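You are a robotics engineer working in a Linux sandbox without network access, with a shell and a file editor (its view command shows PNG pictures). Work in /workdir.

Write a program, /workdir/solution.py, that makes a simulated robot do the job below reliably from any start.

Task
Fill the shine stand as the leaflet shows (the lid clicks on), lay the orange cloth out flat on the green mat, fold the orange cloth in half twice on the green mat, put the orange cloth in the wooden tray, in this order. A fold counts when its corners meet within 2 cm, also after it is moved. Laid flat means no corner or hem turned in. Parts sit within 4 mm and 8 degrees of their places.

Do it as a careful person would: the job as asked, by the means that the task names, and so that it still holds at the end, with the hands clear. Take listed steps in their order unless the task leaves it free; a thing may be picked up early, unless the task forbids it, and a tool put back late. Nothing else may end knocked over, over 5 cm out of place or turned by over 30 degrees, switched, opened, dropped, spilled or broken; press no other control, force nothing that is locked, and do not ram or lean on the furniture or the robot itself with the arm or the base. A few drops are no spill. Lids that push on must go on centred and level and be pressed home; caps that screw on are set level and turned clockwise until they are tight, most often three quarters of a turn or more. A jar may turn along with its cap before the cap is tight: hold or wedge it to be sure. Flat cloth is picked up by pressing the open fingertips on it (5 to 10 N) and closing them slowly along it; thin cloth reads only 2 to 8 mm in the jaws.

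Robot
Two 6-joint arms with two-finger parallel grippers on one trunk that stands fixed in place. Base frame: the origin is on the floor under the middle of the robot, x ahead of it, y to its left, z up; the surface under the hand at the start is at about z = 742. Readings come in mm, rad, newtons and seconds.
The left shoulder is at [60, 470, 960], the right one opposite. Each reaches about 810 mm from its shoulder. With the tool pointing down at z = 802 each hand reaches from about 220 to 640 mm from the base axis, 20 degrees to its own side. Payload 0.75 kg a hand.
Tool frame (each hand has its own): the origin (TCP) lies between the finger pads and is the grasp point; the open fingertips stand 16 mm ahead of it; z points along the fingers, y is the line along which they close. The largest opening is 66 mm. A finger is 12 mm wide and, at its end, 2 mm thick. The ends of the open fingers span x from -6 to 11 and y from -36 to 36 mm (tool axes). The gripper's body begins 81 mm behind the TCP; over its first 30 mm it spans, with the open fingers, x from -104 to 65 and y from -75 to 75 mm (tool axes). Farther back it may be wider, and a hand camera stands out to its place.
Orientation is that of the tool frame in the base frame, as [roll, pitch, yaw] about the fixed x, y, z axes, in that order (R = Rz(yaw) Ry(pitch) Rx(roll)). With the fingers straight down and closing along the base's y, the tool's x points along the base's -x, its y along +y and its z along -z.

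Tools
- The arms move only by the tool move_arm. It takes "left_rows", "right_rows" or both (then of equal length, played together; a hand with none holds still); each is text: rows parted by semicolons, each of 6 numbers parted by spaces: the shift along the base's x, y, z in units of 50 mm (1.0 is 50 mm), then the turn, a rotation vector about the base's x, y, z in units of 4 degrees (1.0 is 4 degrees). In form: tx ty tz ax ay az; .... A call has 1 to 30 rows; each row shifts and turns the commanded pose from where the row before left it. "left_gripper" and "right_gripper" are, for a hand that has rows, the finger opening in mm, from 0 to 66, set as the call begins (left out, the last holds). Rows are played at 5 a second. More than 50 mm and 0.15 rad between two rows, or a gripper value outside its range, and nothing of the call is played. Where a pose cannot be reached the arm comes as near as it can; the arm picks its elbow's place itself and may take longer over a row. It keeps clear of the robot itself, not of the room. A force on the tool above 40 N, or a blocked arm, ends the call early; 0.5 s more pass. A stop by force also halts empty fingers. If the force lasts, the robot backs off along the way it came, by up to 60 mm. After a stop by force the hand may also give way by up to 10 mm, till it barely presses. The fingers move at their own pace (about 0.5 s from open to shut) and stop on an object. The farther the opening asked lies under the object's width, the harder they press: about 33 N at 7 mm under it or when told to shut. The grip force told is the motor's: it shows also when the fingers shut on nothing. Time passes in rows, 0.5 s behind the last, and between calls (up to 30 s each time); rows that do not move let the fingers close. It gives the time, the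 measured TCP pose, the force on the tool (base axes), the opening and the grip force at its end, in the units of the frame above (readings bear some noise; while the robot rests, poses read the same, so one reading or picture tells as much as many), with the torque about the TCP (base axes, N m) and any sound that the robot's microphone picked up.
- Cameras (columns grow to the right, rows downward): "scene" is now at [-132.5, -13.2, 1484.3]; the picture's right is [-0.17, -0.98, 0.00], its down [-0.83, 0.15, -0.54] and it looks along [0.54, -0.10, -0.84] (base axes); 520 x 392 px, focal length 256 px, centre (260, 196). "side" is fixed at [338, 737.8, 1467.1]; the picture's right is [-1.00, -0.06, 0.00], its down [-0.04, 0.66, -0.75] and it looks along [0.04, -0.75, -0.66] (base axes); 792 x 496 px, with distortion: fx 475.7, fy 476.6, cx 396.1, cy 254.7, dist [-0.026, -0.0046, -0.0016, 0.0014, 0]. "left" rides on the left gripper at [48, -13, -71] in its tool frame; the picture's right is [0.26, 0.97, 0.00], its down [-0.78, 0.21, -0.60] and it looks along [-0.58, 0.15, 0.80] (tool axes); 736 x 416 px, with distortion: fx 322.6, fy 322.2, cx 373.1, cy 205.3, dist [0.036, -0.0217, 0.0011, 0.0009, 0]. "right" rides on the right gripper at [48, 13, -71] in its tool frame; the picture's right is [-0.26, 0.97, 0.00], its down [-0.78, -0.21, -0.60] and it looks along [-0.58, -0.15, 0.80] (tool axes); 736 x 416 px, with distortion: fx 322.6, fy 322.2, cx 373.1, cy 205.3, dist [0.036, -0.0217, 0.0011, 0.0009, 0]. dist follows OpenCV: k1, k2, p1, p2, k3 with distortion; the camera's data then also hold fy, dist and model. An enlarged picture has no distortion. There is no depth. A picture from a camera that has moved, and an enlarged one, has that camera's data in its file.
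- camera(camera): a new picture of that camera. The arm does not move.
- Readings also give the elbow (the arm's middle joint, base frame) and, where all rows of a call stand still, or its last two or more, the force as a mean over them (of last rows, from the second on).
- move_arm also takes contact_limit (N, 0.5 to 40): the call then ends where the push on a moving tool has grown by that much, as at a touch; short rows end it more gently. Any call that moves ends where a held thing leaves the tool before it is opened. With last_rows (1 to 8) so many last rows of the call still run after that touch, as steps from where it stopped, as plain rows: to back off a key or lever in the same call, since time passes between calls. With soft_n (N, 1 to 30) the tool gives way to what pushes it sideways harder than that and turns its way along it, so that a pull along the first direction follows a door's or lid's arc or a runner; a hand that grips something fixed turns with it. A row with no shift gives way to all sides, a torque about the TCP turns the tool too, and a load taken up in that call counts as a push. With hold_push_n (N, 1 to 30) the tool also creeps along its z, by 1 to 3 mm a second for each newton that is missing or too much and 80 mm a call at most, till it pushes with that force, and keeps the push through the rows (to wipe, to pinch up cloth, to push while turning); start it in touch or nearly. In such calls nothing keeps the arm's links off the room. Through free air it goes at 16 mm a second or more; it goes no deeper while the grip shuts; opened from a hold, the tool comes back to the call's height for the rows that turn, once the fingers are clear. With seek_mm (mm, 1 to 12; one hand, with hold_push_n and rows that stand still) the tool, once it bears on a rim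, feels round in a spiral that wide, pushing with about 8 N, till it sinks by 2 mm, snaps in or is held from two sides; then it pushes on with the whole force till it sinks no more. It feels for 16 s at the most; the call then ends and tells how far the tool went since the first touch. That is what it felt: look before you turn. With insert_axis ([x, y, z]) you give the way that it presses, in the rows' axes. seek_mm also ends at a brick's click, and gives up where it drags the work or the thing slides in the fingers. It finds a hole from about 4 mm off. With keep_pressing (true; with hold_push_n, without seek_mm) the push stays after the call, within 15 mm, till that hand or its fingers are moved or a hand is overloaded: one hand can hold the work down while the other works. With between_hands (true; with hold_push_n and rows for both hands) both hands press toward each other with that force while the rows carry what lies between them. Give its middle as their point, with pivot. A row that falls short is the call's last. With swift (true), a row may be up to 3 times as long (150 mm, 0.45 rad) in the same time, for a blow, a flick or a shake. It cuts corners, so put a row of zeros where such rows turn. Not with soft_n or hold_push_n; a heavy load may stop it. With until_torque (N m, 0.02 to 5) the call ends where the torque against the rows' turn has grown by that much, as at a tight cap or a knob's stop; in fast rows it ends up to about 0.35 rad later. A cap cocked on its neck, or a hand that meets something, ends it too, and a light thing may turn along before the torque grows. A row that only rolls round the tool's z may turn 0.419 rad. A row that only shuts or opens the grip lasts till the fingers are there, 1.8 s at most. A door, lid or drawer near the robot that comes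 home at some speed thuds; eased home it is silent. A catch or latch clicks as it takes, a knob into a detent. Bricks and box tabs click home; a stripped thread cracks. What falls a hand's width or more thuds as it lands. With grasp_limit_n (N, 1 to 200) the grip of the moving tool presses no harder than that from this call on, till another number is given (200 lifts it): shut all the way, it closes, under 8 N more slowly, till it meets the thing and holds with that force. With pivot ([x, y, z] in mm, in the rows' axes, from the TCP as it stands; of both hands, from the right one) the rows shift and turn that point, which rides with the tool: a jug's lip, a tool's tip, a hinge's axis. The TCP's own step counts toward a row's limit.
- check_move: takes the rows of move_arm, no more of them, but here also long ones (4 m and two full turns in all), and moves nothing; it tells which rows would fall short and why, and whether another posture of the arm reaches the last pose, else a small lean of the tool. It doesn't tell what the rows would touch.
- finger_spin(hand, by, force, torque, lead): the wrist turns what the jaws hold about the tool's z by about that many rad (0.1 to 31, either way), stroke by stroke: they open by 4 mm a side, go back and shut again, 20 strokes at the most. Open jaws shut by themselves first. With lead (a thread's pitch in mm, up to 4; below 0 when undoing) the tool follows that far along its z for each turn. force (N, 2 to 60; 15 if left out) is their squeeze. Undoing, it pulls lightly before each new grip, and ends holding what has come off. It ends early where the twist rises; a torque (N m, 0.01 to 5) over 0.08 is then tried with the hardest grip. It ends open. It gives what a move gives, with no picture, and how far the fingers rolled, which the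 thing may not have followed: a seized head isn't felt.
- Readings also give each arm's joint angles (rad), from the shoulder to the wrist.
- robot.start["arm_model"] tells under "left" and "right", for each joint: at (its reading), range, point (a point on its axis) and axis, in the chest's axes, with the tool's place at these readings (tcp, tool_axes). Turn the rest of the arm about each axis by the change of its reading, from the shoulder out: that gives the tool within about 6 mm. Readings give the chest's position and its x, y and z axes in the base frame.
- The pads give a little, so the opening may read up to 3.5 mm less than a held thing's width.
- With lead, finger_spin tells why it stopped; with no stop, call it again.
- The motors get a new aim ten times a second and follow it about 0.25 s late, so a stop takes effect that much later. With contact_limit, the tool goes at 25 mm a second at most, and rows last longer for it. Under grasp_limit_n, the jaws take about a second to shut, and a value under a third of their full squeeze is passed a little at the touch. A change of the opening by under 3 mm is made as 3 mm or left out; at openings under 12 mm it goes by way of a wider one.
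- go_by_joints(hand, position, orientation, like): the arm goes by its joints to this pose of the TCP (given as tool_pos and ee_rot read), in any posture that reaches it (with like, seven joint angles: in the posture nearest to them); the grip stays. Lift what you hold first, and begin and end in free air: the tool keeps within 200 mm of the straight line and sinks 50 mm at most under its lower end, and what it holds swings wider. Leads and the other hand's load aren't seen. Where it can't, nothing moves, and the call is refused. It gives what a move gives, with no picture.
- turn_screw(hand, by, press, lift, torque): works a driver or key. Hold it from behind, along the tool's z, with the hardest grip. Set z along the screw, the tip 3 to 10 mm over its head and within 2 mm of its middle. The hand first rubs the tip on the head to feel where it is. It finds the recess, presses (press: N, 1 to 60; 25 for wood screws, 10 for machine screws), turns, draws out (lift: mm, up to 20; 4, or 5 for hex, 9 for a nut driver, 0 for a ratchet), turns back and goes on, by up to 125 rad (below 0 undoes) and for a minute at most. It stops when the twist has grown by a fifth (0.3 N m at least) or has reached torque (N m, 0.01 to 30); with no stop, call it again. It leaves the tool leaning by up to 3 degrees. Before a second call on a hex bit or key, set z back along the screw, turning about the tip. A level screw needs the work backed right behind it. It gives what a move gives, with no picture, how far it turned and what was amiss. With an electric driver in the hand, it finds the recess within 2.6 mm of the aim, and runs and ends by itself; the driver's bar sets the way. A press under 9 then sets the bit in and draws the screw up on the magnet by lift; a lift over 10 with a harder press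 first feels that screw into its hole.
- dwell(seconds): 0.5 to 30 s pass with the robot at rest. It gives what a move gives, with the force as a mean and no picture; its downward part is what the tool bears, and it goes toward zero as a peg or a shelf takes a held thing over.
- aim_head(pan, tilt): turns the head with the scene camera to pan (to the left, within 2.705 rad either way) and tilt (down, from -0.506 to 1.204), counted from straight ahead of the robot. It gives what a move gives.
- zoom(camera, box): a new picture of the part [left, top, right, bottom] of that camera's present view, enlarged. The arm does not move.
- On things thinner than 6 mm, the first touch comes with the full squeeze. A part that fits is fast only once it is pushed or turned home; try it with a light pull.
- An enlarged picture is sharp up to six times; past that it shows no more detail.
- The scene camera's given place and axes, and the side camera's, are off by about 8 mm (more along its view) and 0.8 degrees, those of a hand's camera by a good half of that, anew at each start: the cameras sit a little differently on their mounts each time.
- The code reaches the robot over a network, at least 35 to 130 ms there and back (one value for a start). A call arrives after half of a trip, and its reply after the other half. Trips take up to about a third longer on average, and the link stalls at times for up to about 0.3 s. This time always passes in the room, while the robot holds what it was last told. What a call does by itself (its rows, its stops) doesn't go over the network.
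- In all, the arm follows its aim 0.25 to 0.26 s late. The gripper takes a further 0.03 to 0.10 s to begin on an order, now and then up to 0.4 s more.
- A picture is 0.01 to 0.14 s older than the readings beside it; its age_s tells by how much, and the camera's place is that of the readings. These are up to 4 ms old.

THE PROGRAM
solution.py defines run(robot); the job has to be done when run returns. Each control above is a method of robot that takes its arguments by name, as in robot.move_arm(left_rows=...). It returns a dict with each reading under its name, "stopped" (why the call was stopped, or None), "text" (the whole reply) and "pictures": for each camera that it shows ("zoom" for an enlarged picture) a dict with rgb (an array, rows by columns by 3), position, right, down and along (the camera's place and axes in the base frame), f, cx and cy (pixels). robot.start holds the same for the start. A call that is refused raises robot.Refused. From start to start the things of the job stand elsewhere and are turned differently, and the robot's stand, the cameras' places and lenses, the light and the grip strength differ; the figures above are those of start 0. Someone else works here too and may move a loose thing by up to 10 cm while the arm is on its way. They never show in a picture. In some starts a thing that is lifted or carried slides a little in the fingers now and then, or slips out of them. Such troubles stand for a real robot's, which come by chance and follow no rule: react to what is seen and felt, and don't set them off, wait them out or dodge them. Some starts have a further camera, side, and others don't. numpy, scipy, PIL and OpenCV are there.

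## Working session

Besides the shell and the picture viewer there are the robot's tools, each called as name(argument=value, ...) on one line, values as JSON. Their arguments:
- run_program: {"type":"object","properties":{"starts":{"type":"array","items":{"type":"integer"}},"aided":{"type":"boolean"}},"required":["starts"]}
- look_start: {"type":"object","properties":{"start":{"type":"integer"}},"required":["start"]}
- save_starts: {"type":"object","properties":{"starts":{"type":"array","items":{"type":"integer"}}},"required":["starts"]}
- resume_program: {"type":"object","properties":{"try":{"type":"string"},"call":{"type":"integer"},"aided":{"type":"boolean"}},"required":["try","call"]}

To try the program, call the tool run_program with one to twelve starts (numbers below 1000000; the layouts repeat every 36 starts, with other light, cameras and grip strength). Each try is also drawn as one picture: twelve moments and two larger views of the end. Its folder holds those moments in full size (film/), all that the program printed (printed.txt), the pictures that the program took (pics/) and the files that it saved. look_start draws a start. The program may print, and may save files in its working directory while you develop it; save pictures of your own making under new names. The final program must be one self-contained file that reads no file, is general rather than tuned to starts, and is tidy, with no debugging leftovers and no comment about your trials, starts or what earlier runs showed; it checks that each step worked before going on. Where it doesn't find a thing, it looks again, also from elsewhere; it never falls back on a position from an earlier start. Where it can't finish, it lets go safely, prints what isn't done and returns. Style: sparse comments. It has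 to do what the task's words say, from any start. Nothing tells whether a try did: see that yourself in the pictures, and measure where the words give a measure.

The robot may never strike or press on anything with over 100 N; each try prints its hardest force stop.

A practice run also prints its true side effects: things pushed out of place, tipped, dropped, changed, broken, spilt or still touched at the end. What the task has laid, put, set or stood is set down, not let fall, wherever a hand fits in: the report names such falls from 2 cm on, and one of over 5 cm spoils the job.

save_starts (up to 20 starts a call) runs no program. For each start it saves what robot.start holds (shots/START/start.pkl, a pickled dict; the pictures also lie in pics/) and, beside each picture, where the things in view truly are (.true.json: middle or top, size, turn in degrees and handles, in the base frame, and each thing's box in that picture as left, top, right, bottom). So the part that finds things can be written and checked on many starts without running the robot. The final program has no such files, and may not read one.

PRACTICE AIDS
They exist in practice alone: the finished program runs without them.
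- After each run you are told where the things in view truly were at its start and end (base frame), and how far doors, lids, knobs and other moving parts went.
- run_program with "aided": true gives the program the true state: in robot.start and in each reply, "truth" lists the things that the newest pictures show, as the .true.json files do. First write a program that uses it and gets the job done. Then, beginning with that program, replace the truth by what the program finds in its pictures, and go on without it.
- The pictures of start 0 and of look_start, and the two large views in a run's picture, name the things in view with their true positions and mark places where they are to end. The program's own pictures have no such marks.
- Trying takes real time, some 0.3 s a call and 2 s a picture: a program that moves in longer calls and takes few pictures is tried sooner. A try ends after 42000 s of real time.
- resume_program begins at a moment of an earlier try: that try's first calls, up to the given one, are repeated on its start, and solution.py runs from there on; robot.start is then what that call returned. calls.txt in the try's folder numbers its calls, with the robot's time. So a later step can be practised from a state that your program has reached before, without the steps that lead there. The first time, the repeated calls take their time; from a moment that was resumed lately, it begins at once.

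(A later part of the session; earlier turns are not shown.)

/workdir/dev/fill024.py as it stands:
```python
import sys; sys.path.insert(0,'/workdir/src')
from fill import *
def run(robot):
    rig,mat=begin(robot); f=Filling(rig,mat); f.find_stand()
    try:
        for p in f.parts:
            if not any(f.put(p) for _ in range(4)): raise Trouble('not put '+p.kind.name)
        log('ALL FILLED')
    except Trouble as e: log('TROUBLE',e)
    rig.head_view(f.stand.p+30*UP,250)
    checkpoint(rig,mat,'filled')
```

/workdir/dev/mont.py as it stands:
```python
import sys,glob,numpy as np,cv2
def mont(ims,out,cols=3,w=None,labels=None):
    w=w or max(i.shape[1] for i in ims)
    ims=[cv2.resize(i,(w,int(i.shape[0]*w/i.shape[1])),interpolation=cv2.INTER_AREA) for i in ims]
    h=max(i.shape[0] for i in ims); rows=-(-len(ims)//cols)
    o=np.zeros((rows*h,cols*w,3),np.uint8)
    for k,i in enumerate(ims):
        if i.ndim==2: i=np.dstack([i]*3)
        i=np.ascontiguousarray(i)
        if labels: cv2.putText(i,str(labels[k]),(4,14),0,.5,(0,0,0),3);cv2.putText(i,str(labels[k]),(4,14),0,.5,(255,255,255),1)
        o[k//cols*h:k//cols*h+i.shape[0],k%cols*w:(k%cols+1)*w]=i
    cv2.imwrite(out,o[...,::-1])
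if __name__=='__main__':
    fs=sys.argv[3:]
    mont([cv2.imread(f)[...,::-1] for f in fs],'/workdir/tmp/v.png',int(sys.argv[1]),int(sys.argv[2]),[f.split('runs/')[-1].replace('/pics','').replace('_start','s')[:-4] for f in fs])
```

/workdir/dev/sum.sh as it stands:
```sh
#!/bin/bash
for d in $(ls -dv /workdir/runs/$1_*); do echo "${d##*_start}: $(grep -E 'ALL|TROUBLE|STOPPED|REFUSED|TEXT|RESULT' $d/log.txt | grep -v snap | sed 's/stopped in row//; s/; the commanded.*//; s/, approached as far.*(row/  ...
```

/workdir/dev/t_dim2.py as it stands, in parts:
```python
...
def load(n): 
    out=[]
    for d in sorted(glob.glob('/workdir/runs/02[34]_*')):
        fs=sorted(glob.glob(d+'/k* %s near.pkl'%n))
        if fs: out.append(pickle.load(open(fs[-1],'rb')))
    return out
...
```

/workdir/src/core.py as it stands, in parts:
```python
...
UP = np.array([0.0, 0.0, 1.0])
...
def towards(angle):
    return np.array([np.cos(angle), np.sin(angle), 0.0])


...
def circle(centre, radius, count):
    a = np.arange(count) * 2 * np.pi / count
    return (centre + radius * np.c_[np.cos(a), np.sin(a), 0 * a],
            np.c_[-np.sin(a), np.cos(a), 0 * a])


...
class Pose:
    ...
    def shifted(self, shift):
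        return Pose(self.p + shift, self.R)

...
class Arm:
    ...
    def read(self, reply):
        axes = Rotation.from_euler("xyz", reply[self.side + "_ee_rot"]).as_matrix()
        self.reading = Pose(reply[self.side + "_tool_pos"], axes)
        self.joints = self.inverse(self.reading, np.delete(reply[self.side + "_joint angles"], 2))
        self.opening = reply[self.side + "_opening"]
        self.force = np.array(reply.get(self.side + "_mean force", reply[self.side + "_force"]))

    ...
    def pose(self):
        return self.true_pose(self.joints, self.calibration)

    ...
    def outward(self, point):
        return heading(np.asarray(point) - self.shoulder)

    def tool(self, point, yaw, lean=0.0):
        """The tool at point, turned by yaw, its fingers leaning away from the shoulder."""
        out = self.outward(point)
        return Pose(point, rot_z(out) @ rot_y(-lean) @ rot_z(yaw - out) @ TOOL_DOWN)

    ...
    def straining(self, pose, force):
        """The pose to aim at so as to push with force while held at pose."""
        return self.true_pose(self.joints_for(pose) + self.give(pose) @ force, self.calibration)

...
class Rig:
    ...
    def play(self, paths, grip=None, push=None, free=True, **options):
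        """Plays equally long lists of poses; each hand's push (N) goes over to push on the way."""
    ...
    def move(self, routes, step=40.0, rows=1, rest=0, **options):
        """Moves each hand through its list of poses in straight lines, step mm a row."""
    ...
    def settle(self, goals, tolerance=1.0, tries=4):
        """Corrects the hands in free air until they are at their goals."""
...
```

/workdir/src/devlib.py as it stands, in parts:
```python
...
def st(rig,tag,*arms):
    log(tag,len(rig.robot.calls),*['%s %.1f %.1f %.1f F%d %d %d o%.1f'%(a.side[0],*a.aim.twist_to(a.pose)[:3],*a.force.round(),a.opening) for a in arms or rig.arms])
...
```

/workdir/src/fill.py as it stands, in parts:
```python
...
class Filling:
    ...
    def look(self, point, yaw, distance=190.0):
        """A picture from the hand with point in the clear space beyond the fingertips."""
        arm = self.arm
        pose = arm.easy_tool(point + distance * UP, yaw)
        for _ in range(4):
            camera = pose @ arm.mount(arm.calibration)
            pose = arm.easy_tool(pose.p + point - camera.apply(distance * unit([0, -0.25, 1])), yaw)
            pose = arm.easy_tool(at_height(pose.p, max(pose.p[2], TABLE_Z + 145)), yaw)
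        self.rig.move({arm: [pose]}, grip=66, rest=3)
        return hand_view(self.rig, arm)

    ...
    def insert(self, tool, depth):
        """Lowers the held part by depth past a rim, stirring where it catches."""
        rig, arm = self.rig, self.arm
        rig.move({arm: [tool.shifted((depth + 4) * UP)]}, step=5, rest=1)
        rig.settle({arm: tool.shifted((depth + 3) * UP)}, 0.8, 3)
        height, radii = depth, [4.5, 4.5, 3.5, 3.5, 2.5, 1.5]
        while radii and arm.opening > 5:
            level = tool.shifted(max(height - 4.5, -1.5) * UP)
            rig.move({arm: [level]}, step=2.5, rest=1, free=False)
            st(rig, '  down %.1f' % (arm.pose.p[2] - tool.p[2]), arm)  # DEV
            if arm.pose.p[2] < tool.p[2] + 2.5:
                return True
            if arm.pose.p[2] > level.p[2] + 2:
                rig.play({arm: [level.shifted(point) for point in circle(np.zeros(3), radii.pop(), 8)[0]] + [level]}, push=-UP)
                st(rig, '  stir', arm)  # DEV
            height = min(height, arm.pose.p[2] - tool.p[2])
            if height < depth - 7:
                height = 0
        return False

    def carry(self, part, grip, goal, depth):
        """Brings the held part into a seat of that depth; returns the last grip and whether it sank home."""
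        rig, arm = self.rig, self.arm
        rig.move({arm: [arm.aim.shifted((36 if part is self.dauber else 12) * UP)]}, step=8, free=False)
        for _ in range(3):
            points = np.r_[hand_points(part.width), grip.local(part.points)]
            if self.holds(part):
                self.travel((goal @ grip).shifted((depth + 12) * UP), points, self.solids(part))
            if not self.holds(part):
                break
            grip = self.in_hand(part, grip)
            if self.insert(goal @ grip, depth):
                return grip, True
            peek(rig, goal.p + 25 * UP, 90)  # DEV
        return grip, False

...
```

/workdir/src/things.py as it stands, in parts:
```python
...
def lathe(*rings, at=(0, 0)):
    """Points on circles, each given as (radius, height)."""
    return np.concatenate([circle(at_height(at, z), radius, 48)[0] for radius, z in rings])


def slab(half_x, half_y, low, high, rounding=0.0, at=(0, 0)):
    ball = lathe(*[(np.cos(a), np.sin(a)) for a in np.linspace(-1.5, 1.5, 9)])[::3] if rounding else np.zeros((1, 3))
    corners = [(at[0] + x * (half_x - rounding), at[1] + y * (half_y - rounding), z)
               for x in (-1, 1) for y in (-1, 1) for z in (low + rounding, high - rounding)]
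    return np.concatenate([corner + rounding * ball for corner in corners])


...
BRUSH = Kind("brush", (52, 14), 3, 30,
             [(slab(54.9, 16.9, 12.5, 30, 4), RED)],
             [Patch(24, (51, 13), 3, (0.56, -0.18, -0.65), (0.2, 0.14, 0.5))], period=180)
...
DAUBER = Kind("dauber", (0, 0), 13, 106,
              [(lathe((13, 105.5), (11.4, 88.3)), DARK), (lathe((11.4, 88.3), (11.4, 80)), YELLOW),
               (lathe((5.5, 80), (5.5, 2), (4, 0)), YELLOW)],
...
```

run_program(starts=[16,39], aided=true)

```text
start 16: the program ran to its end; ended at 467 s after 308 calls; force stops 0; side effects: none; picture: runs/025_start16/film.png
truly, at the start (base frame, mm): small wax tin middle [370.0, 123.0, 754.0], turned -35.0 degrees; white lotion bottle middle [333.0, 210.0, 775.0], turned 98.0 degrees; red shine brush middle [458.0, 164.0, 755.0], turned -83.0 degrees; dauber middle [455.0, 280.0, 797.0], turned -90.0 degrees; blue tin lid middle [340.0, 331.0, 745.0], turned -174.0 degrees; orange cloth middle [585.0, -178.0, 753.0], its own corners [[694.0, -101.0, 744.0], [722.0, -257.0, 743.0], [508.0, -303.0, 743.0], [433.0, -51.0, 743.0]], 52% lying open; green mat top [545.0, -150.0, 742.0], turned -90.0 degrees; wooden tray top [515.0, -500.0, 745.0], turned -90.0 degrees; steel shank middle [405.0, 400.0, 762.0], turned 0.0 degrees; cork filler middle [510.0, 400.0, 762.0], turned 0.0 degrees
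truly, at the end (base frame, mm): small wax tin middle [545.0, 226.0, 762.0], turned -37.0 degrees; white lotion bottle middle [333.0, 210.0, 775.0], turned 98.0 degrees; red shine brush middle [605.0, 199.0, 763.0], turned -90.0 degrees; dauber middle [455.0, 280.0, 797.0], turned -90.0 degrees; blue tin lid middle [340.0, 331.0, 745.0], turned -174.0 degrees; orange cloth middle [585.0, -178.0, 753.0], its own corners [[694.0, -101.0, 744.0], [722.0, -257.0, 743.0], [508.0, -303.0, 743.0], [433.0, -51.0, 743.0]], 52% lying open; green mat top [545.0, -150.0, 742.0], turned -90.0 degrees; wooden tray top [515.0, -500.0, 745.0], turned -90.0 degrees; pale heel lift middle [405.0, 491.0, 763.0], turned -90.0 degrees; steel shank middle [405.0, 400.0, 762.0], turned 0.0 degrees; dark heel lift middle [405.0, 586.0, 763.0], turned -90.0 degrees; dark heel lift middle [510.0, 491.0, 763.0], turned -90.0 degrees; cork filler middle [510.0, 400.0, 762.0], turned 0.0 degrees; pale heel lift middle [510.0, 586.0, 763.0], turned -90.0 degrees; wooden tray middle [515.0, -500.0, 753.0], turned -90.0 degrees; steel toe plate middle [616.0, 488.0, 761.0], turned -90.0 degrees

start 39: the program ran to its end; ended at 475 s after 310 calls; force stops 0; side effects: none; picture: runs/025_start39/film.png
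truly, at the start (base frame, mm): small wax tin middle [305.0, 183.0, 754.0], turned 148.0 degrees; white lotion bottle middle [502.0, 366.0, 775.0], turned 154.0 degrees; red shine brush middle [406.0, 233.0, 755.0], turned -81.0 degrees; dauber middle [405.0, 330.0, 797.0], turned -90.0 degrees; blue tin lid middle [332.0, 305.0, 745.0], turned -2.0 degrees; orange cloth middle [461.0, -101.0, 753.0], its own corners [[550.0, -1.0, 744.0], [613.0, -147.0, 743.0], [410.0, -242.0, 743.0], [287.0, -7.0, 743.0]], 52% lying open; green mat top [495.0, -100.0, 742.0], turned -90.0 degrees; wooden tray top [465.0, -450.0, 745.0], turned -90.0 degrees; steel shank middle [355.0, 450.0, 762.0], turned 0.0 degrees; cork filler middle [460.0, 450.0, 762.0], turned 0.0 degrees; pale heel lift middle [355.0, 541.0, 763.0], turned -90.0 degrees; dark heel lift middle [460.0, 541.0, 763.0], turned -90.0 degrees
truly, at the end (base frame, mm): small wax tin middle [495.0, 276.0, 762.0], turned 179.0 degrees; white lotion bottle middle [502.0, 366.0, 775.0], turned 154.0 degrees; red shine brush middle [555.0, 249.0, 763.0], turned -90.0 degrees; dauber middle [405.0, 330.0, 797.0], turned -90.0 degrees; blue tin lid middle [332.0, 305.0, 745.0], turned -2.0 degrees; orange cloth middle [461.0, -101.0, 753.0], its own corners [[550.0, -1.0, 744.0], [613.0, -147.0, 743.0], [410.0, -242.0, 743.0], [287.0, -7.0, 743.0]], 52% lying open; green mat top [495.0, -100.0, 742.0], turned -90.0 degrees; wooden tray top [465.0, -450.0, 745.0], turned -90.0 degrees; steel shank middle [355.0, 450.0, 762.0], turned 0.0 degrees; pale heel lift middle [355.0, 541.0, 763.0], turned -90.0 degrees; cork filler middle [460.0, 450.0, 762.0], turned 0.0 degrees; dark heel lift middle [355.0, 636.0,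 763.0], turned -90.0 degrees; dark heel lift middle [460.0, 541.0, 763.0], turned -90.0 degrees; wooden tray middle [465.0, -450.0, 753.0], turned -90.0 degrees; pale heel lift middle [460.0, 636.0, 763.0], turned -90.0 degrees; steel toe plate middle [566.0, 538.0, 761.0], turned -90.0 degrees
```

```bash
cd /workdir; dev/sum.sh 025; for d in runs/025_*; do grep RES $d/log.txt | sed 's/wax //; s/RES //; s/, /,/g' | sort -s -k1,2 | awk '{printf "%s%s", ($3==0? "\n"$1" "$2": ":" "), $4}'; echo; grep 'in hand' $d/log.txt | sed 's/.*TRUE//' | tr '\n' '|'; done
```

```text
16:  
39:  

brush 0: [[3.2,-0.4,8.6],[3.3,-0.2,8.5],[3.3,0.6,8.5],[3.1,-0.3,8.3]] [[2.0,1.3,10.1],[1.8,0.6,9.6],[1.3,0.2,9.3],[1.8,0.8,9.1]] [[-1.1,2.3,9.3],[0.2,1.8,9.4],[0.1,1.9,9.5],[-1.6,2.1,4.5]] [[-1.6,0.4,8.1],[-2.0,-0.1,4.9]] [[-0.5,-2.5,11.0],[0.5,-2.5,11.1],[0.9,-3.0,10.7],[-0.4,-2.3,10.4]] [[2.0,-2.4,11.5],[2.1,-2.3,11.0],[2.1,-2.4,10.7],[1.9,0.6,8.5]]
brush 1: [[4.1,-0.4,8.5],[1.9,-0.0,8.2],[-2.4,-0.6,1.3]] [[0.3,2.2,9.3],[-2.7,0.3,3.6]] [[0.9,0.7,11.5],[-2.8,2.0,5.6]] [[-2.1,-1.0,11.0],[-3.2,1.0,7.8],[-3.0,1.4,3.0]] [[-0.8,-2.1,10.2],[-2.5,0.8,5.4]] [[2.5,-2.2,11.0],[-1.6,0.4,6.1]]
brush 2: [[1.4,0.1,7.9],[1.7,-0.1,7.9],[-2.3,0.8,1.6]] [[3.1,0.6,9.6],[-2.9,1.4,2.6]] [[0.0,0.6,11.0],[-2.6,2.2,4.7]] [[-1.0,-1.5,11.0],[-2.8,2.0,4.4]] [[-1.0,-1.9,10.4],[-1.4,-1.1,10.0],[-2.6,1.2,5.2]] [[1.4,-3.1,10.5],[-1.9,1.0,5.5]]
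tin 0: [[4.1,-0.7,9.4],[4.8,-0.2,9.0],[4.8,-0.5,9.0],[4.8,-1.8,9.3]] [[2.5,1.0,9.1],[3.5,0.3,9.4],[3.4,-0.2,9.3],[0.5,-1.1,3.8]] [[-1.6,0.8,7.3]] [[-2.5,0.3,6.4]] [[-2.1,-1.2,4.9]] [[1.5,-3.2,9.7],[2.5,-2.9,9.6],[0.8,-1.5,9.0],[0.1,-1.1,4.9]]
tin 1: [[3.7,-0.7,9.1],[0.6,-0.6,4.3]] [[2.1,2.4,9.6],[-0.3,1.2,5.3]] [[-1.1,1.1,7.6],[-2.6,1.3,3.1]] [[-2.4,0.1,6.6]] [[-0.8,-1.1,6.2]] [[-0.1,-1.0,11.2],[-1.0,-0.6,8.3],[-1.1,-1.0,5.2]]
tin 2: [[2.3,-0.4,9.0],[-0.4,0.7,2.2]] [[2.8,1.0,9.0],[-1.5,1.0,2.9]] [[-0.6,1.3,7.5],[-2.5,1.3,3.5]] [[-2.7,0.2,5.9]] [[-0.7,-2.6,9.7],[-2.1,0.8,5.1]] [[3.3,-1.4,13.0],[-1.6,-0.0,7.5],[-0.4,-1.4,4.8]]
 0.4 -1.0 0.2 t1| 0.7 -0.7 -0.0 t2| 0.6 -1.4 0.5 t2| 1.1 -0.5 0.3 t3| 0.4 -0.7 0.6 t2| 0.8 -0.5 0.3 t1| 0.6 -1.1 -0.3 t1| 0.9 -0.7 -0.6 t1| 1.5 -1.1 -0.5 t7| 1.1 -1.0 0.3 t7| 1.4 -1.1 -0.1 t8| 0.8 -1.9 0.8 t6| 0.8 -1.4 0.7 t6| 0.9 -1.3 0.6 t6|
brush 0: [[2.1,-0.2,9.3],[3.7,-0.7,9.6],[3.9,-0.6,9.7],[4.4,-0.6,9.6]] [[0.7,0.9,9.3],[2.1,0.4,9.4],[2.2,-0.1,9.4],[-1.6,0.9,5.2]] [[0.6,1.0,9.5],[0.6,1.0,9.6],[-2.0,1.8,3.7]] [[-1.8,-0.8,8.1],[-0.9,-0.9,7.2]] [[-1.3,-1.0,9.0],[-0.8,-1.2,7.6],[-0.5,1.2,5.8]] [[-0.0,-1.0,10.6],[2.9,-2.4,10.9],[2.7,-1.8,11.0],[3.6,-2.3,10.9]]
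brush 1: [[2.0,-0.0,9.2],[-1.1,0.1,5.5]] [[1.4,1.5,10.2],[-2.0,0.5,5.4]] [[-1.2,2.0,7.5]] [[-2.1,0.2,7.2]] [[-0.9,-2.0,8.0],[-1.8,-0.3,7.0]] [[2.6,-2.3,10.5],[-0.4,-0.3,6.6]]
brush 2: [[2.9,-0.1,9.0],[-2.3,1.1,4.3]] [[1.7,2.0,9.9],[-1.9,3.7,5.1]] [[0.9,2.0,10.2],[-1.9,1.9,6.5]] [[-2.2,1.6,6.8]] [[-1.4,-2.3,8.0],[-1.0,-1.2,6.9]] [[0.5,-1.9,10.4],[-0.7,0.1,4.8]]
tin 0: [[1.9,0.2,10.1],[0.6,-0.5,8.0],[0.6,-0.6,7.8],[0.3,-0.8,3.1]] [[3.8,1.5,9.8],[3.4,1.4,9.5],[2.6,1.0,9.1],[-0.9,-0.3,6.6]] [[0.4,1.5,9.6],[-0.7,1.3,3.5]] [[-1.9,0.6,6.3]] [[-1.6,-0.4,5.7]] [[1.9,-2.3,10.4],[2.6,-2.8,10.4],[2.9,-2.8,10.4],[0.2,-0.2,8.8]]
tin 1: [[3.4,-0.1,8.5],[0.4,-0.4,6.7]] [[1.1,1.8,8.1],[-1.3,1.5,4.5]] [[-2.1,1.5,5.4]] [[-1.8,0.6,5.4]] [[-2.2,0.0,5.5]] [[0.5,-2.8,9.9],[-0.1,-1.1,9.0],[-0.9,-0.2,5.8]]
tin 2: [[3.8,0.1,7.5],[-1.2,0.0,4.1]] [[2.2,2.0,7.6],[-1.4,0.3,5.2]] [[-0.9,1.8,7.8],[-2.3,1.5,2.7]] [[-1.2,0.1,6.5]] [[-2.1,-0.5,6.2]] [[1.8,-0.7,8.7],[-1.9,0.3,4.6]]
 0.3 -0.0 -0.6 t1| -0.3 -1.1 -0.7 t11| 0.4 -1.0 -1.0 t10| 1.1 -0.6 -1.1 t2| 0.7 -0.3 -0.9 t2| 0.9 -0.5 -0.7 t2| 0.2 -0.8 -0.4 t7| 1.2 -1.0 -0.9 t1| 0.3 -1.1 -0.8 t6| 0.5 -0.4 -0.3 t7| 0.3 -1.3 0.0 t6| 0.3 -1.0 0.0 t7| 0.2 -0.9 -0.7 t7| 0.4 -1.2 -0.5 t4| 0.5 -1.3 -0.1 t7|
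```

```bash
cd /workdir; python3 - <<'E'
p='/workdir/src/things.py'; s=open(p).read()
s=s.replace("slab(54.9, 16.9, 12.5, 30, 4)","slab(54.7, 16.75, 12.5, 30.2, 4)").replace("lathe((13, 105.5), (11.4, 88.3))","lathe((12.8, 104.3), (11, 88.3))")
open(p,'w').write(s)
p='/workdir/src/fill.py'; s=open(p).read()
a=s.index("        rig.move({arm: [tool.shifted((depth + 4) * UP)]}"); b=s.index("    def carry(")
s=s[:a]+'''        tool = tool.shifted(-0.8 * towards(arm.outward(tool.p)))
        rig.move({arm: [tool.shifted((depth + 4) * UP)]}, step=5, rest=1)
        rig.settle({arm: tool.shifted((depth + 3) * UP)}, 1.0, 2)
        height, radii = depth, [3.5, 2.5, 2.5, 1.5]
        ways = np.r_[circle(np.zeros(3), 1, 12)[0], np.zeros((1, 3))]
        for _ in range(8):
            level = tool.shifted((height - 4.5 if height > max(depth - 7, 3) else -1.5) * UP)
            rig.move({arm: [level]}, step=2.5, rest=1, free=False)
            height = arm.pose.p[2] - tool.p[2]
            st(rig, '  down %.1f' % height, arm)  # DEV
            if height < 2.5 or not radii or arm.opening < 5:
                break
            if arm.pose.p[2] > level.p[2] + 2:
                radius = radii.pop()
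                rig.play({arm: [arm.straining(tool.shifted(height * UP + radius * way), 2.5 * way - 4.5 * UP)
                                for way in ways]}, free=False)
                height = arm.pose.p[2] - tool.p[2]
                st(rig, '  stir', arm)  # DEV
        return height < 2.5 and arm.opening > 5

'''+s[b:]
s=s.replace("""        for _ in range(3):
            points = np.r_""","""        for _ in range(4):
            points = np.r_""")
open(p,'w').write(s)
E
cat runs/014_start14/log.txt | cut -c1-200; cat runs/016_start14*/log.txt | tail -8 | cut -c1-200; ls runs | tr '\n' ' '; python3 - <<'E'
import json
for t in json.load(open('/workdir/shots/0/pics/000_scene.true.json'))['things']:
    if 'cloth' in t['name'] or 'tray' in t['name']: print(t)
E
```

```text
200 100 10 right hand would fall short: row 9, 10 (row 9: the arm would meet the robot's body; short by 6.0 mm and 0.017 rad; no clear posture reaches the last pose from here; it does with the tool tu
200 130 14 right hand would fall short: row 13, 14 (row 13: the arm would meet the robot's body; short by 5.0 mm and 0.035 rad; no clear posture reaches the last pose from here; it does with the tool 
200 150 17 right hand would fall short: row 16, 17 (row 16: the arm would meet the robot's body; short by 16.0 mm and 0.105 rad; no clear posture reaches the last pose from here; it does with the tool
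200 165 19 right hand would fall short: row 18, 19 (row 18: the arm would meet the robot's body; short by 15.0 mm and 0.122 rad; no clear posture reaches the last pose from here; it does with the tool
240 100 10 every row is in reach
240 130 14 every row is in reach
240 150 17 every row is in reach
240 165 19 every row is in reach
280 100 10 every row is in reach
280 130 14 every row is in reach
280 150 17 every row is in reach
280 165 19 every row is in reach
400 100 10 every row is in reach
400 130 14 every row is in reach
400 150 17 every row is in reach
400 165 19 every row is in reach
start 22 TRUE [[157, 45, 2], [199, -108, 1], [-13, -178, 1], [-114, 71, 1]] 0.53 783.0 sides [158.7 223.3 268.7 272.2]
closed 1.2s 26 ('l', [1.3, 0.3, -0.8], 'F', [0.0, 1.4, 10.3], 'o', 2.3) ('r', [-1.3, 0.9, -1.1], 'F', [0.1, 0.2, 9.8], 'o', 2.3)
lift 27 ('l', [0.5, 0.1, -0.8], 'F', [3.3, -4.7, -2.6], 'o', 2.1) ('r', [-0.0, 1.6, -0.6], 'F', [-1.3, 0.7, -3.4], 'o', 2.1)
flat 35 TRUE [[158, 118, 2], [159, -172, 1], [-194, -185, 1], [-192, 108, 1]] 1.0 754.0 sides [290.  353.2 293.  350.1]
[[-194.0, 105.0], [-197.0, -187.0], [154.0, -172.0], [154.0, 116.0]] 1.000756835389089
state flat at call 35
closed 1.3s 40 ('l', [1.2, 0.8, -0.9], 'F', [-1.0, 3.5, 9.7], 'o', 2.3) ('r', [2.4, -1.1, -0.4], 'F', [0.8, 1.2, 11.9], 'o', 2.3)
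pulled 41 ('l', [1.4, 1.3, 1.0], 'F', [0.0, -0.2, -3.3], 'o', 2.1) ('r', [1.5, 0.5, 0.2], 'F', [-0.1, -1.0, -3.6], 'o', 2.3)
pulled 42 TRUE [[41, 111, 2], [30, -177, 1], [-226, -181, 140], [-221, 107, 143]] 0.77 900.0 sides [288.2 291.3 288.1 297.6]
apex 44 TRUE [[41, 111, 2], [31, -177, 1], [-142, -184, 139], [-135, 106, 141]] 0.55 898.0 sides [288.2 221.4 290.1 224.3]
far 223.99981936390122 231.2893102037532
over 45 ('l', [-0.7, -1.1, 1.3], 'F', [-4.3, 5.7, 2.5], 'o', 2.1) ('r', [-1.7, -1.2, -1.4], 'F', [-5.1, -1.0, 1.6], 'o', 2.3)
over 46 TRUE [[41, 111, 2], [31, -177, 1], [-3, -185, 21], [0, 102, 20]] 0.49 780.0 sides [288.2  40.2 287.   45.7]
fold1 51 TRUE [[41, 112, 2], [31, -177, 1], [22, -187, 17], [28, 104, 18]] 0.51 760.0 sides [289.2  20.9 291.1  22.1]
state fold1 at call 51
[182.7 309.4] -2.6505450302052678
closed 5.8s 57 ('l', [0.4, 0.3, -1.6], 'F', [-0.1, 1.4, 10.5], 'o', 6.2) ('r', [1.2, -4.0, -1.8], 'F', [3.3, 4.1, 13.0], 'o', 4.4)
pulled 58 ('l', [-0.2, -2.0, 1.0], 'F', [3.1, -6.5, -1.7], 'o', 4.4) ('r', [-1.0, -1.1, -1.1], 'F', [-0.8, -0.6, -2.2], 'o', 3.9)
pulled 59 TRUE [[38, 169, 103], [29, -53, 1], [21, -62, 16], [34, 165, 109]] 0.39 872.0 sides [244.5  19.2 245.7   8.2]
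apex 61 TRUE [[35, 103, 99], [29, -52, 1], [21, -61, 16], [32, 101, 105]] 0.31 870.0 sides [183.5  19.2 185.2   7. ]
far 150 162.52509997986823
over 62 ('l', [3.5, 1.6, 3.3], 'F', [4.5, -7.3, -1.5], 'o', 4.4) ('r', [-0.5, 0.1, -1.2], 'F', [6.4, 6.6, -2.4], 'o', 3.9)
over 63 TRUE [[31, -6, 18], [29, -52, 1], [26, -61, 13], [28, -7, 25]] 0.26 795.0 sides [49.1 15.3 55.4  7.7]
fold2 68 TRUE [[35, -39, 23], [29, -52, 1], [29, -62, 5], [31, -53, 18]] 0.26 767.0 sides [26.2 10.8 15.9 15.4]
state fold2 at call 68
closed 2.2s 72 ('r', [-4.7, 4.9, -1.2], 'F', [-1.0, 1.0, 9.8], 'o', 3.9)
mid 73 ('r', [1.8, 1.0, -0.3], 'F', [5.4, 1.5, -2.4], 'o', 3.6)
rim 74 TRUE [[14, -200, 67], [-7, -235, 1], [-21, -216, 57], [-14, -213, 65]] 0.25 817.0 sides [77.6 60.8 11.  30.9]
in 76 TRUE [[20, -311, 71], [-8, -235, -1], [-15, -327, 60], [-7, -324, 68]] 0.25 821.0 sides [108.4 110.6  11.7  30.1]
STOPPED 80 stopped in row 10 (right hand): the arm was blocked; the commanded pose is now the measured one
tray 81 TRUE [[68, -406, 42], [-8, -235, -1], [41, -435, 15], [52, -439, 34]] 0.29 797.0 sides [192.  206.5  22.3  37.5]
13 13 ('r', [1.5, -5.8, -0.2], 'F', [-4.8, -6.0, 9.6], 'o', 13.0)
 14 TRUE [[35, -22, 34], [27, -36, 1], [28, -34, 4], [32, -26, 31]] 0.25 776.0 sides [36.7  3.7 28.4  5.8]
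0 15 ('r', [2.7, -5.3, -0.1], 'F', [-4.0, -6.6, 12.0], 'o', 8.1)
 16 TRUE [[37, -22, 34], [28, -30, 3], [29, -27, 6], [34, -25, 33]] 0.24 776.0 sides [33.3  4.4 27.5  4.4]
mid 17 ('r', [1.1, 2.4, 1.5], 'F', [4.5, 1.6, -3.1], 'o', 4.4)
rim 18 TRUE [[-11, -228, 72], [-34, -230, 37], [-23, -225, 44], [-18, -226, 72]] 0.23 814.0 sides [41.9 14.  28.5  7.3]
in 20 TRUE [[-10, -327, 71], [-23, -326, 34], [-22, -324, 43], [-17, -325, 72]] 0.23 814.0 sides [39.2  9.3 29.4  7.3]
tray 25 TRUE [[66, -445, 29], [56, -424, 8], [52, -444, 5], [57, -447, 29]] 0.26 783.0 sides [31.3 20.6 24.7  9.2]
002_start0 003_start0 004_start0 004_start1 004_start5 005_start0 005_start13 006_start0 006_start8 007_start0 008_start0 008_start1 008_start14 008_start2 008_start3 008_start6 009_start0 010_start0 010_start1 010_start14 010_start2 011_start0 011_start1 011_start14 011_start2 012_start0 012_start1 012_start14 012_start2 012_start3 012_start6 013_start14 014_start0 014_start1 014_start14 015_start14 016_start14 017_start0 017_start1 017_start10 017_start11 017_start12 017_start13 017_start15 017_start3 017_start4 017_start5 017_start7 017_start9 018_start15 019_start0 019_start12 020_start0 021_start11 022_start0 022_start12 023_start1 023_start10 023_start11 023_start12 023_start13 023_start2 023_start3 023_start4 023_start5 023_start6 023_start8 023_start9 024_start12 024_start15 024_start16 024_start17 024_start39 024_start5 024_start6 024_start7 025_start16 025_start39 {'name': 'orange cloth', 'centre': [514.0, -100.0, 753.0], 'corners': [[376.0, -146.0, 743.0], [636.0, -200.0, 743.0], [658.0, -77.0, 752.0], [396.0, 55.0, 743.0]], 'top_z': 783.0, 'own_corners': [[633.0, -42.0, 745.0], [636.0, -200.0, 743.0], [414.0, -211.0, 743.0], [396.0, 55.0, 743.0]], 'lies_open': 0.52, 'box': [215, 130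, 287, 192]}
{'name': 'wooden tray', 'top': [465.0, -450.0, 745.0], 'size': [214.0, 242.0], 'yaw': -90.0}
```

```bash
cd /workdir; ls runs/014_start14/pics/*.png | tail -12 | xargs -n1 basename | tr '\n' ' '; ls runs/016_start14/pics/*.png | xargs -n1 basename | tr '\n' ' '; python3 dev/mont.py 4 400 $(ls runs/014_start14/pics/*zoom.png | tail -12 | head -7) $(ls runs/016_start14/pics/*zoom.png | tail -9)
```

```text
040_zoom.png 049_zoom.png 051_zoom.png 054_zoom.png 060_zoom.png 070_zoom.png 072_zoom.png 075_zoom.png 081_zoom.png 089_zoom.png 091_zoom.png 097_zoom.png 083_zoom.png 084_side.png 085_zoom.png 092_zoom.png 096_zoom.png 099_zoom.png 101_zoom.png 104_zoom.png 106_zoom.png 112_zoom.png 
```

View /workdir/tmp/v.png

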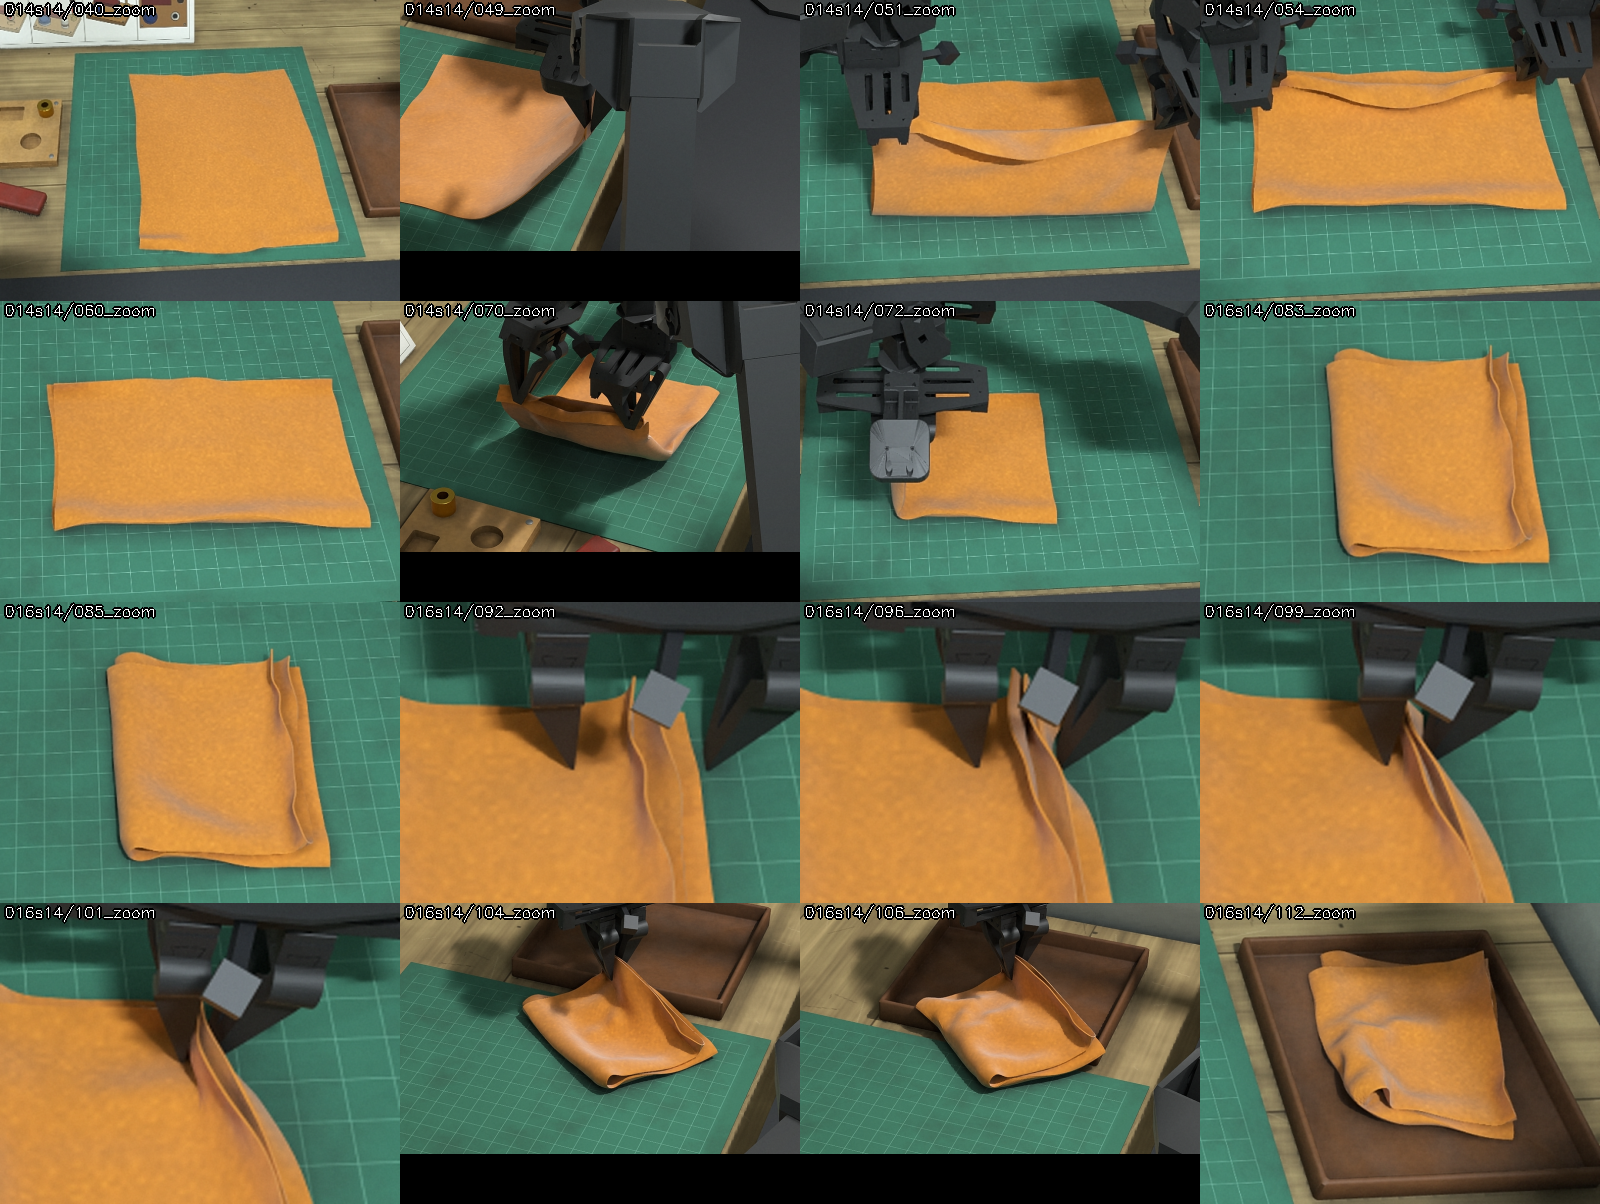

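```bash
cd /workdir; grep -E -B1 -A4 '^brushed' runs/01[2-6]*/log.txt | cut -c6-170 | head -40; cat runs/015_start14/solution.py | head -30; grep -E 'TRUE|closed' runs/015_start14/log.txt | cut -c1-170; for n in 0 1; do grep -E 'TRUE' runs/014_start$n/log.txt | cut -c1-150; done
```

```text
014_start0/log.txt-over 30 TRUE [[-18, 118, 2], [-31, -171, 1], [-65, -181, 16], [-56, 105, 17]] 0.5 774.0 sides [289.3  38.5 286.1  42.9]
014_start0/log.txt:brushed 33 TRUE [[-18, 118, 2], [-31, -171, 1], [-44, -182, 19], [-27, 107, 15]] 0.52 761.0 sides [289.3  24.8 289.5  19.3]
014_start0/log.txt-5s 35 TRUE [[-18, 118, 2], [-31, -171, 1], [-44, -182, 19], [-25, 107, 14]] 0.52 761.0 sides [289.3  24.8 289.7  17.7]
014_start0/log.txt-iron 38 TRUE [[-19, 118, 1], [-31, -171, 0], [-49, -182, 18], [-23, 107, 8]] 0.51 760.0 sides [289.3  27.7 290.3  13.6]
014_start0/log.txt-fold1 41 TRUE [[-20, 120, 2], [-32, -171, 1], [-44, -182, 19], [-33, 108, 17]] 0.51 761.0 sides [291.2  24.3 290.2  23.2]
014_start0/log.txt-state fold1 at call 41
import sys; sys.path.insert(0,'/workdir/src')
from exp import *
def run(robot):
    rig,mat=resume(robot,'014_start14/fold2'); R=rig.right
    s=see_cloth(rig,mat,mat.apply([-50,20,0]),150); ctruth(rig,'fold2')
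    box,size=s.box(); T=Pose(mat.apply([-30,-350,3]),mat.R); c=s.extremes()[2].p; log(mat.local(c),size)
    o=56; roll=rad(7); z=36
    a=c+box.R[:,1]*(o/2-4)-box.R[:,0]*22
    g=tip_pose(R,a+UP*(o/2*np.sin(roll)),box.yaw,0,roll); log(g.apply([[3,o/2,16],[3,-o/2,16]]))
    pinch(rig,{R:g},o,look=True); rig.head_view(a,70)
    r=[a+UP*12,at_height(T.apply([0,190,0]),MAT_Z+15),T.apply([-5,135,z]),T.apply([-5,40,z]),T.apply([10,-40,z-10]),T.apply([75,-58,12])]
    r=[air_pose(R,p,T.yaw+rad(y)) for p,y in zip(r,(0,-30,-40,-40,-30,-10))]
    rig.move({R:r[:3]},step=20); st(rig,'mid',R); ctruth2(rig,R.aim.p-UP*90+[0,70,0],'rim')
    rig.move({R:r[3:4]},step=20); ctruth2(rig,R.aim.p-UP*90+[0,70,0],'in')
    rig.move({R:r[4:]},step=20)
    rig.move({R:[R.aim]},grip=40,rows=2)
    rig.move({R:[R.aim.shifted(UP*70)]},step=20); rig.park(R)
    rig.head_view(T.p,170); ctruth(rig,'tray')
fold2 2 TRUE [[35, -39, 23], [29, -52, 1], [29, -62, 5], [31, -53, 18]] 0.26 767.0 sides [26.2 10.8 15.9 15.4]
closed 2.3s 7 ('r', [0.4, -1.5, -0.7], 'F', [-0.5, -1.0, 10.6], 'o', 5.2)
rim 11 TRUE [[-16, -227, 67], [-40, -192, 1], [-50, -202, 8], [-24, -225, 67]] 0.29 811.0 sides [78.5 15.8 68.5  8.2]
in 13 TRUE [[-15, -322, 69], [-38, -232, 0], [-50, -235, 8], [-23, -320, 69]] 0.33 813.0 sides [115.7  14.7 108.1   8.2]
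tray 18 TRUE [[66, -440, 13], [-35, -235, -1], [-42, -235, -1], [54, -442, 11]] 0.43 777.0 sides [229.    7.  228.5  12.3]
start 6 TRUE [[138, 58, 3], [141, -100, 1], [-81, -111, 1], [-99, 155, 1]] 0.52 783.0 sides [158.  222.3 266.6 256.1]
flat 20 TRUE [[157, 126, 2], [156, -166, 1], [-197, -178, 1], [-190, 114, 2]] 0.99 755.0 sides [292.  353.2 292.1 347.2]
pulled 26 TRUE [[-18, 118, 2], [-31, -171, 1], [-287, -173, 139], [-283, 115, 140]] 0.77 896.0 sides [289.3 290.8 288.  298.8]
apex 28 TRUE [[-18, 118, 2], [-31, -171, 1], [-205, -173, 142], [-198, 112, 141]] 0.56 898.0 sides [289.3 224.  285.1 227.5]
over 30 TRUE [[-18, 118, 2], [-31, -171, 1], [-65, -181, 16], [-56, 105, 17]] 0.5 774.0 sides [289.3  38.5 286.1  42.9]
brushed 33 TRUE [[-18, 118, 2], [-31, -171, 1], [-44, -182, 19], [-27, 107, 15]] 0.52 761.0 sides [289.3  24.8 289.5  19.3]
5s 35 TRUE [[-18, 118, 2], [-31, -171, 1], [-44, -182, 19], [-25, 107, 14]] 0.52 761.0 sides [289.3  24.8 289.7  17.7]
iron 38 TRUE [[-19, 118, 1], [-31, -171, 0], [-49, -182, 18], [-23, 107, 8]] 0.51 760.0 sides [289.3  27.7 290.3  13.6]
fold1 41 TRUE [[-20, 120, 2], [-32, -171, 1], [-44, -182, 19], [-33, 108, 17]] 0.51 761.0 sides [291.2  24.3 290.2  23.2]
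pulled 49 TRUE [[-20, 120, 2], [-32, -171, 1], [-44, -182, 19], [-33, 108, 17]] 0.51 761.0 sides [291.2  24.3 290.2  23.2]
apex 51 TRUE [[-20, 120, 2], [-32, -171, 1], [-44, -182, 19], [-33, 108, 17]] 0.51 761.0 sides [291.2  24.3 290.2  23.2]
over 53 TRUE [[-20, 120, 2], [-32, -171, 1], [-44, -182, 19], [-33, 108, 17]] 0.51 761.0 sides [291.2  24.3 290.2  23.2]
fold2 58 TRUE [[-20, 120, 2], [-32, -171, 1], [-44, -182, 19], [-33, 108, 17]] 0.51 761.0 sides [291.2  24.3 290.2  23.2]
rim 66 TRUE [[-20, 120, 2], [-32, -171, 1], [-44, -182, 19], [-33, 108, 17]] 0.51 761.0 sides [291.2  24.3 290.2  23.2]
in 68 TRUE [[-20, 120, 2], [-32, -171, 1], [-44, -182, 19], [-33, 108, 17]] 0.51 761.0 sides [291.2  24.3 290.2  23.2]
tray 73 TRUE [[-20, 120, 2], [-32, -171, 1], [-44, -182, 19], [-33, 108, 17]] 0.51 761.0 sides [291.2  24.3 290.2  23.2]
start 6 TRUE [[100, 143, 2], [162, -2, 1], [-28, -99, 1], [-165, 129, 1]] 0.52 783.0 sides [157.7 213.3 266.  265.4]
flat 19 TRUE [[159, 116, 3], [156, -177, 1], [-195, -187, 1], [-193, 102, 1]] 0.99 753.0 sides [293.  351.1 289.  352.3]
pulled 25 TRUE [[73, 109, 3], [61, -180, 1], [-198, -184, 139], [-195, 101, 139]] 0.79 896.0 sides [289.3 293.5 285.  300.6]
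apex 27 TRUE [[73, 109, 3], [61, -180, 1], [-113, -186, 138], [-109, 101, 138]] 0.56 894.0 sides [289.3 221.5 287.  226.7]
over 29 TRUE [[73, 109, 1], [61, -180, 1], [30, -186, 12], [31, 100, 9]] 0.51 768.0 sides [289.2  33.4 286.   43.7]
fold1 34 TRUE [[73, 109, 1], [61, -181, 1], [55, -189, 16], [56, 103, 16]] 0.52 758.0 sides [290.2  18.  292.   23.5]
pulled 42 TRUE [[73, 109, 1], [61, -181, 1], [55, -189, 16], [56, 103, 16]] 0.52 758.0 sides [290.2  18.  292.   23.5]
apex 44 TRUE [[73, 109, 1], [61, -181, 1], [55, -189, 16], [56, 103, 16]] 0.52 758.0 sides [290.2  18.  292.   23.5]
over 46 TRUE [[73, 109, 1], [61, -181, 1], [55, -189, 16], [56, 103, 16]] 0.52 758.0 sides [290.2  18.  292.   23.5]
fold2 51 TRUE [[73, 109, 1], [61, -181, 1], [55, -189, 16], [56, 103, 16]] 0.52 758.0 sides [290.2  18.  292.   23.5]
rim 59 TRUE [[73, 109, 1], [61, -181, 1], [55, -189, 16], [56, 103, 16]] 0.52 758.0 sides [290.2  18.  292.   23.5]
in 61 TRUE [[73, 109, 1], [61, -181, 1], [55, -189, 16], [56, 103, 16]] 0.52 758.0 sides [290.2  18.  292.   23.5]
tray 66 TRUE [[73, 109, 1], [61, -181, 1], [55, -189, 16], [56, 103, 16]] 0.52 758.0 sides [290.2  18.  292.   23.5]
```

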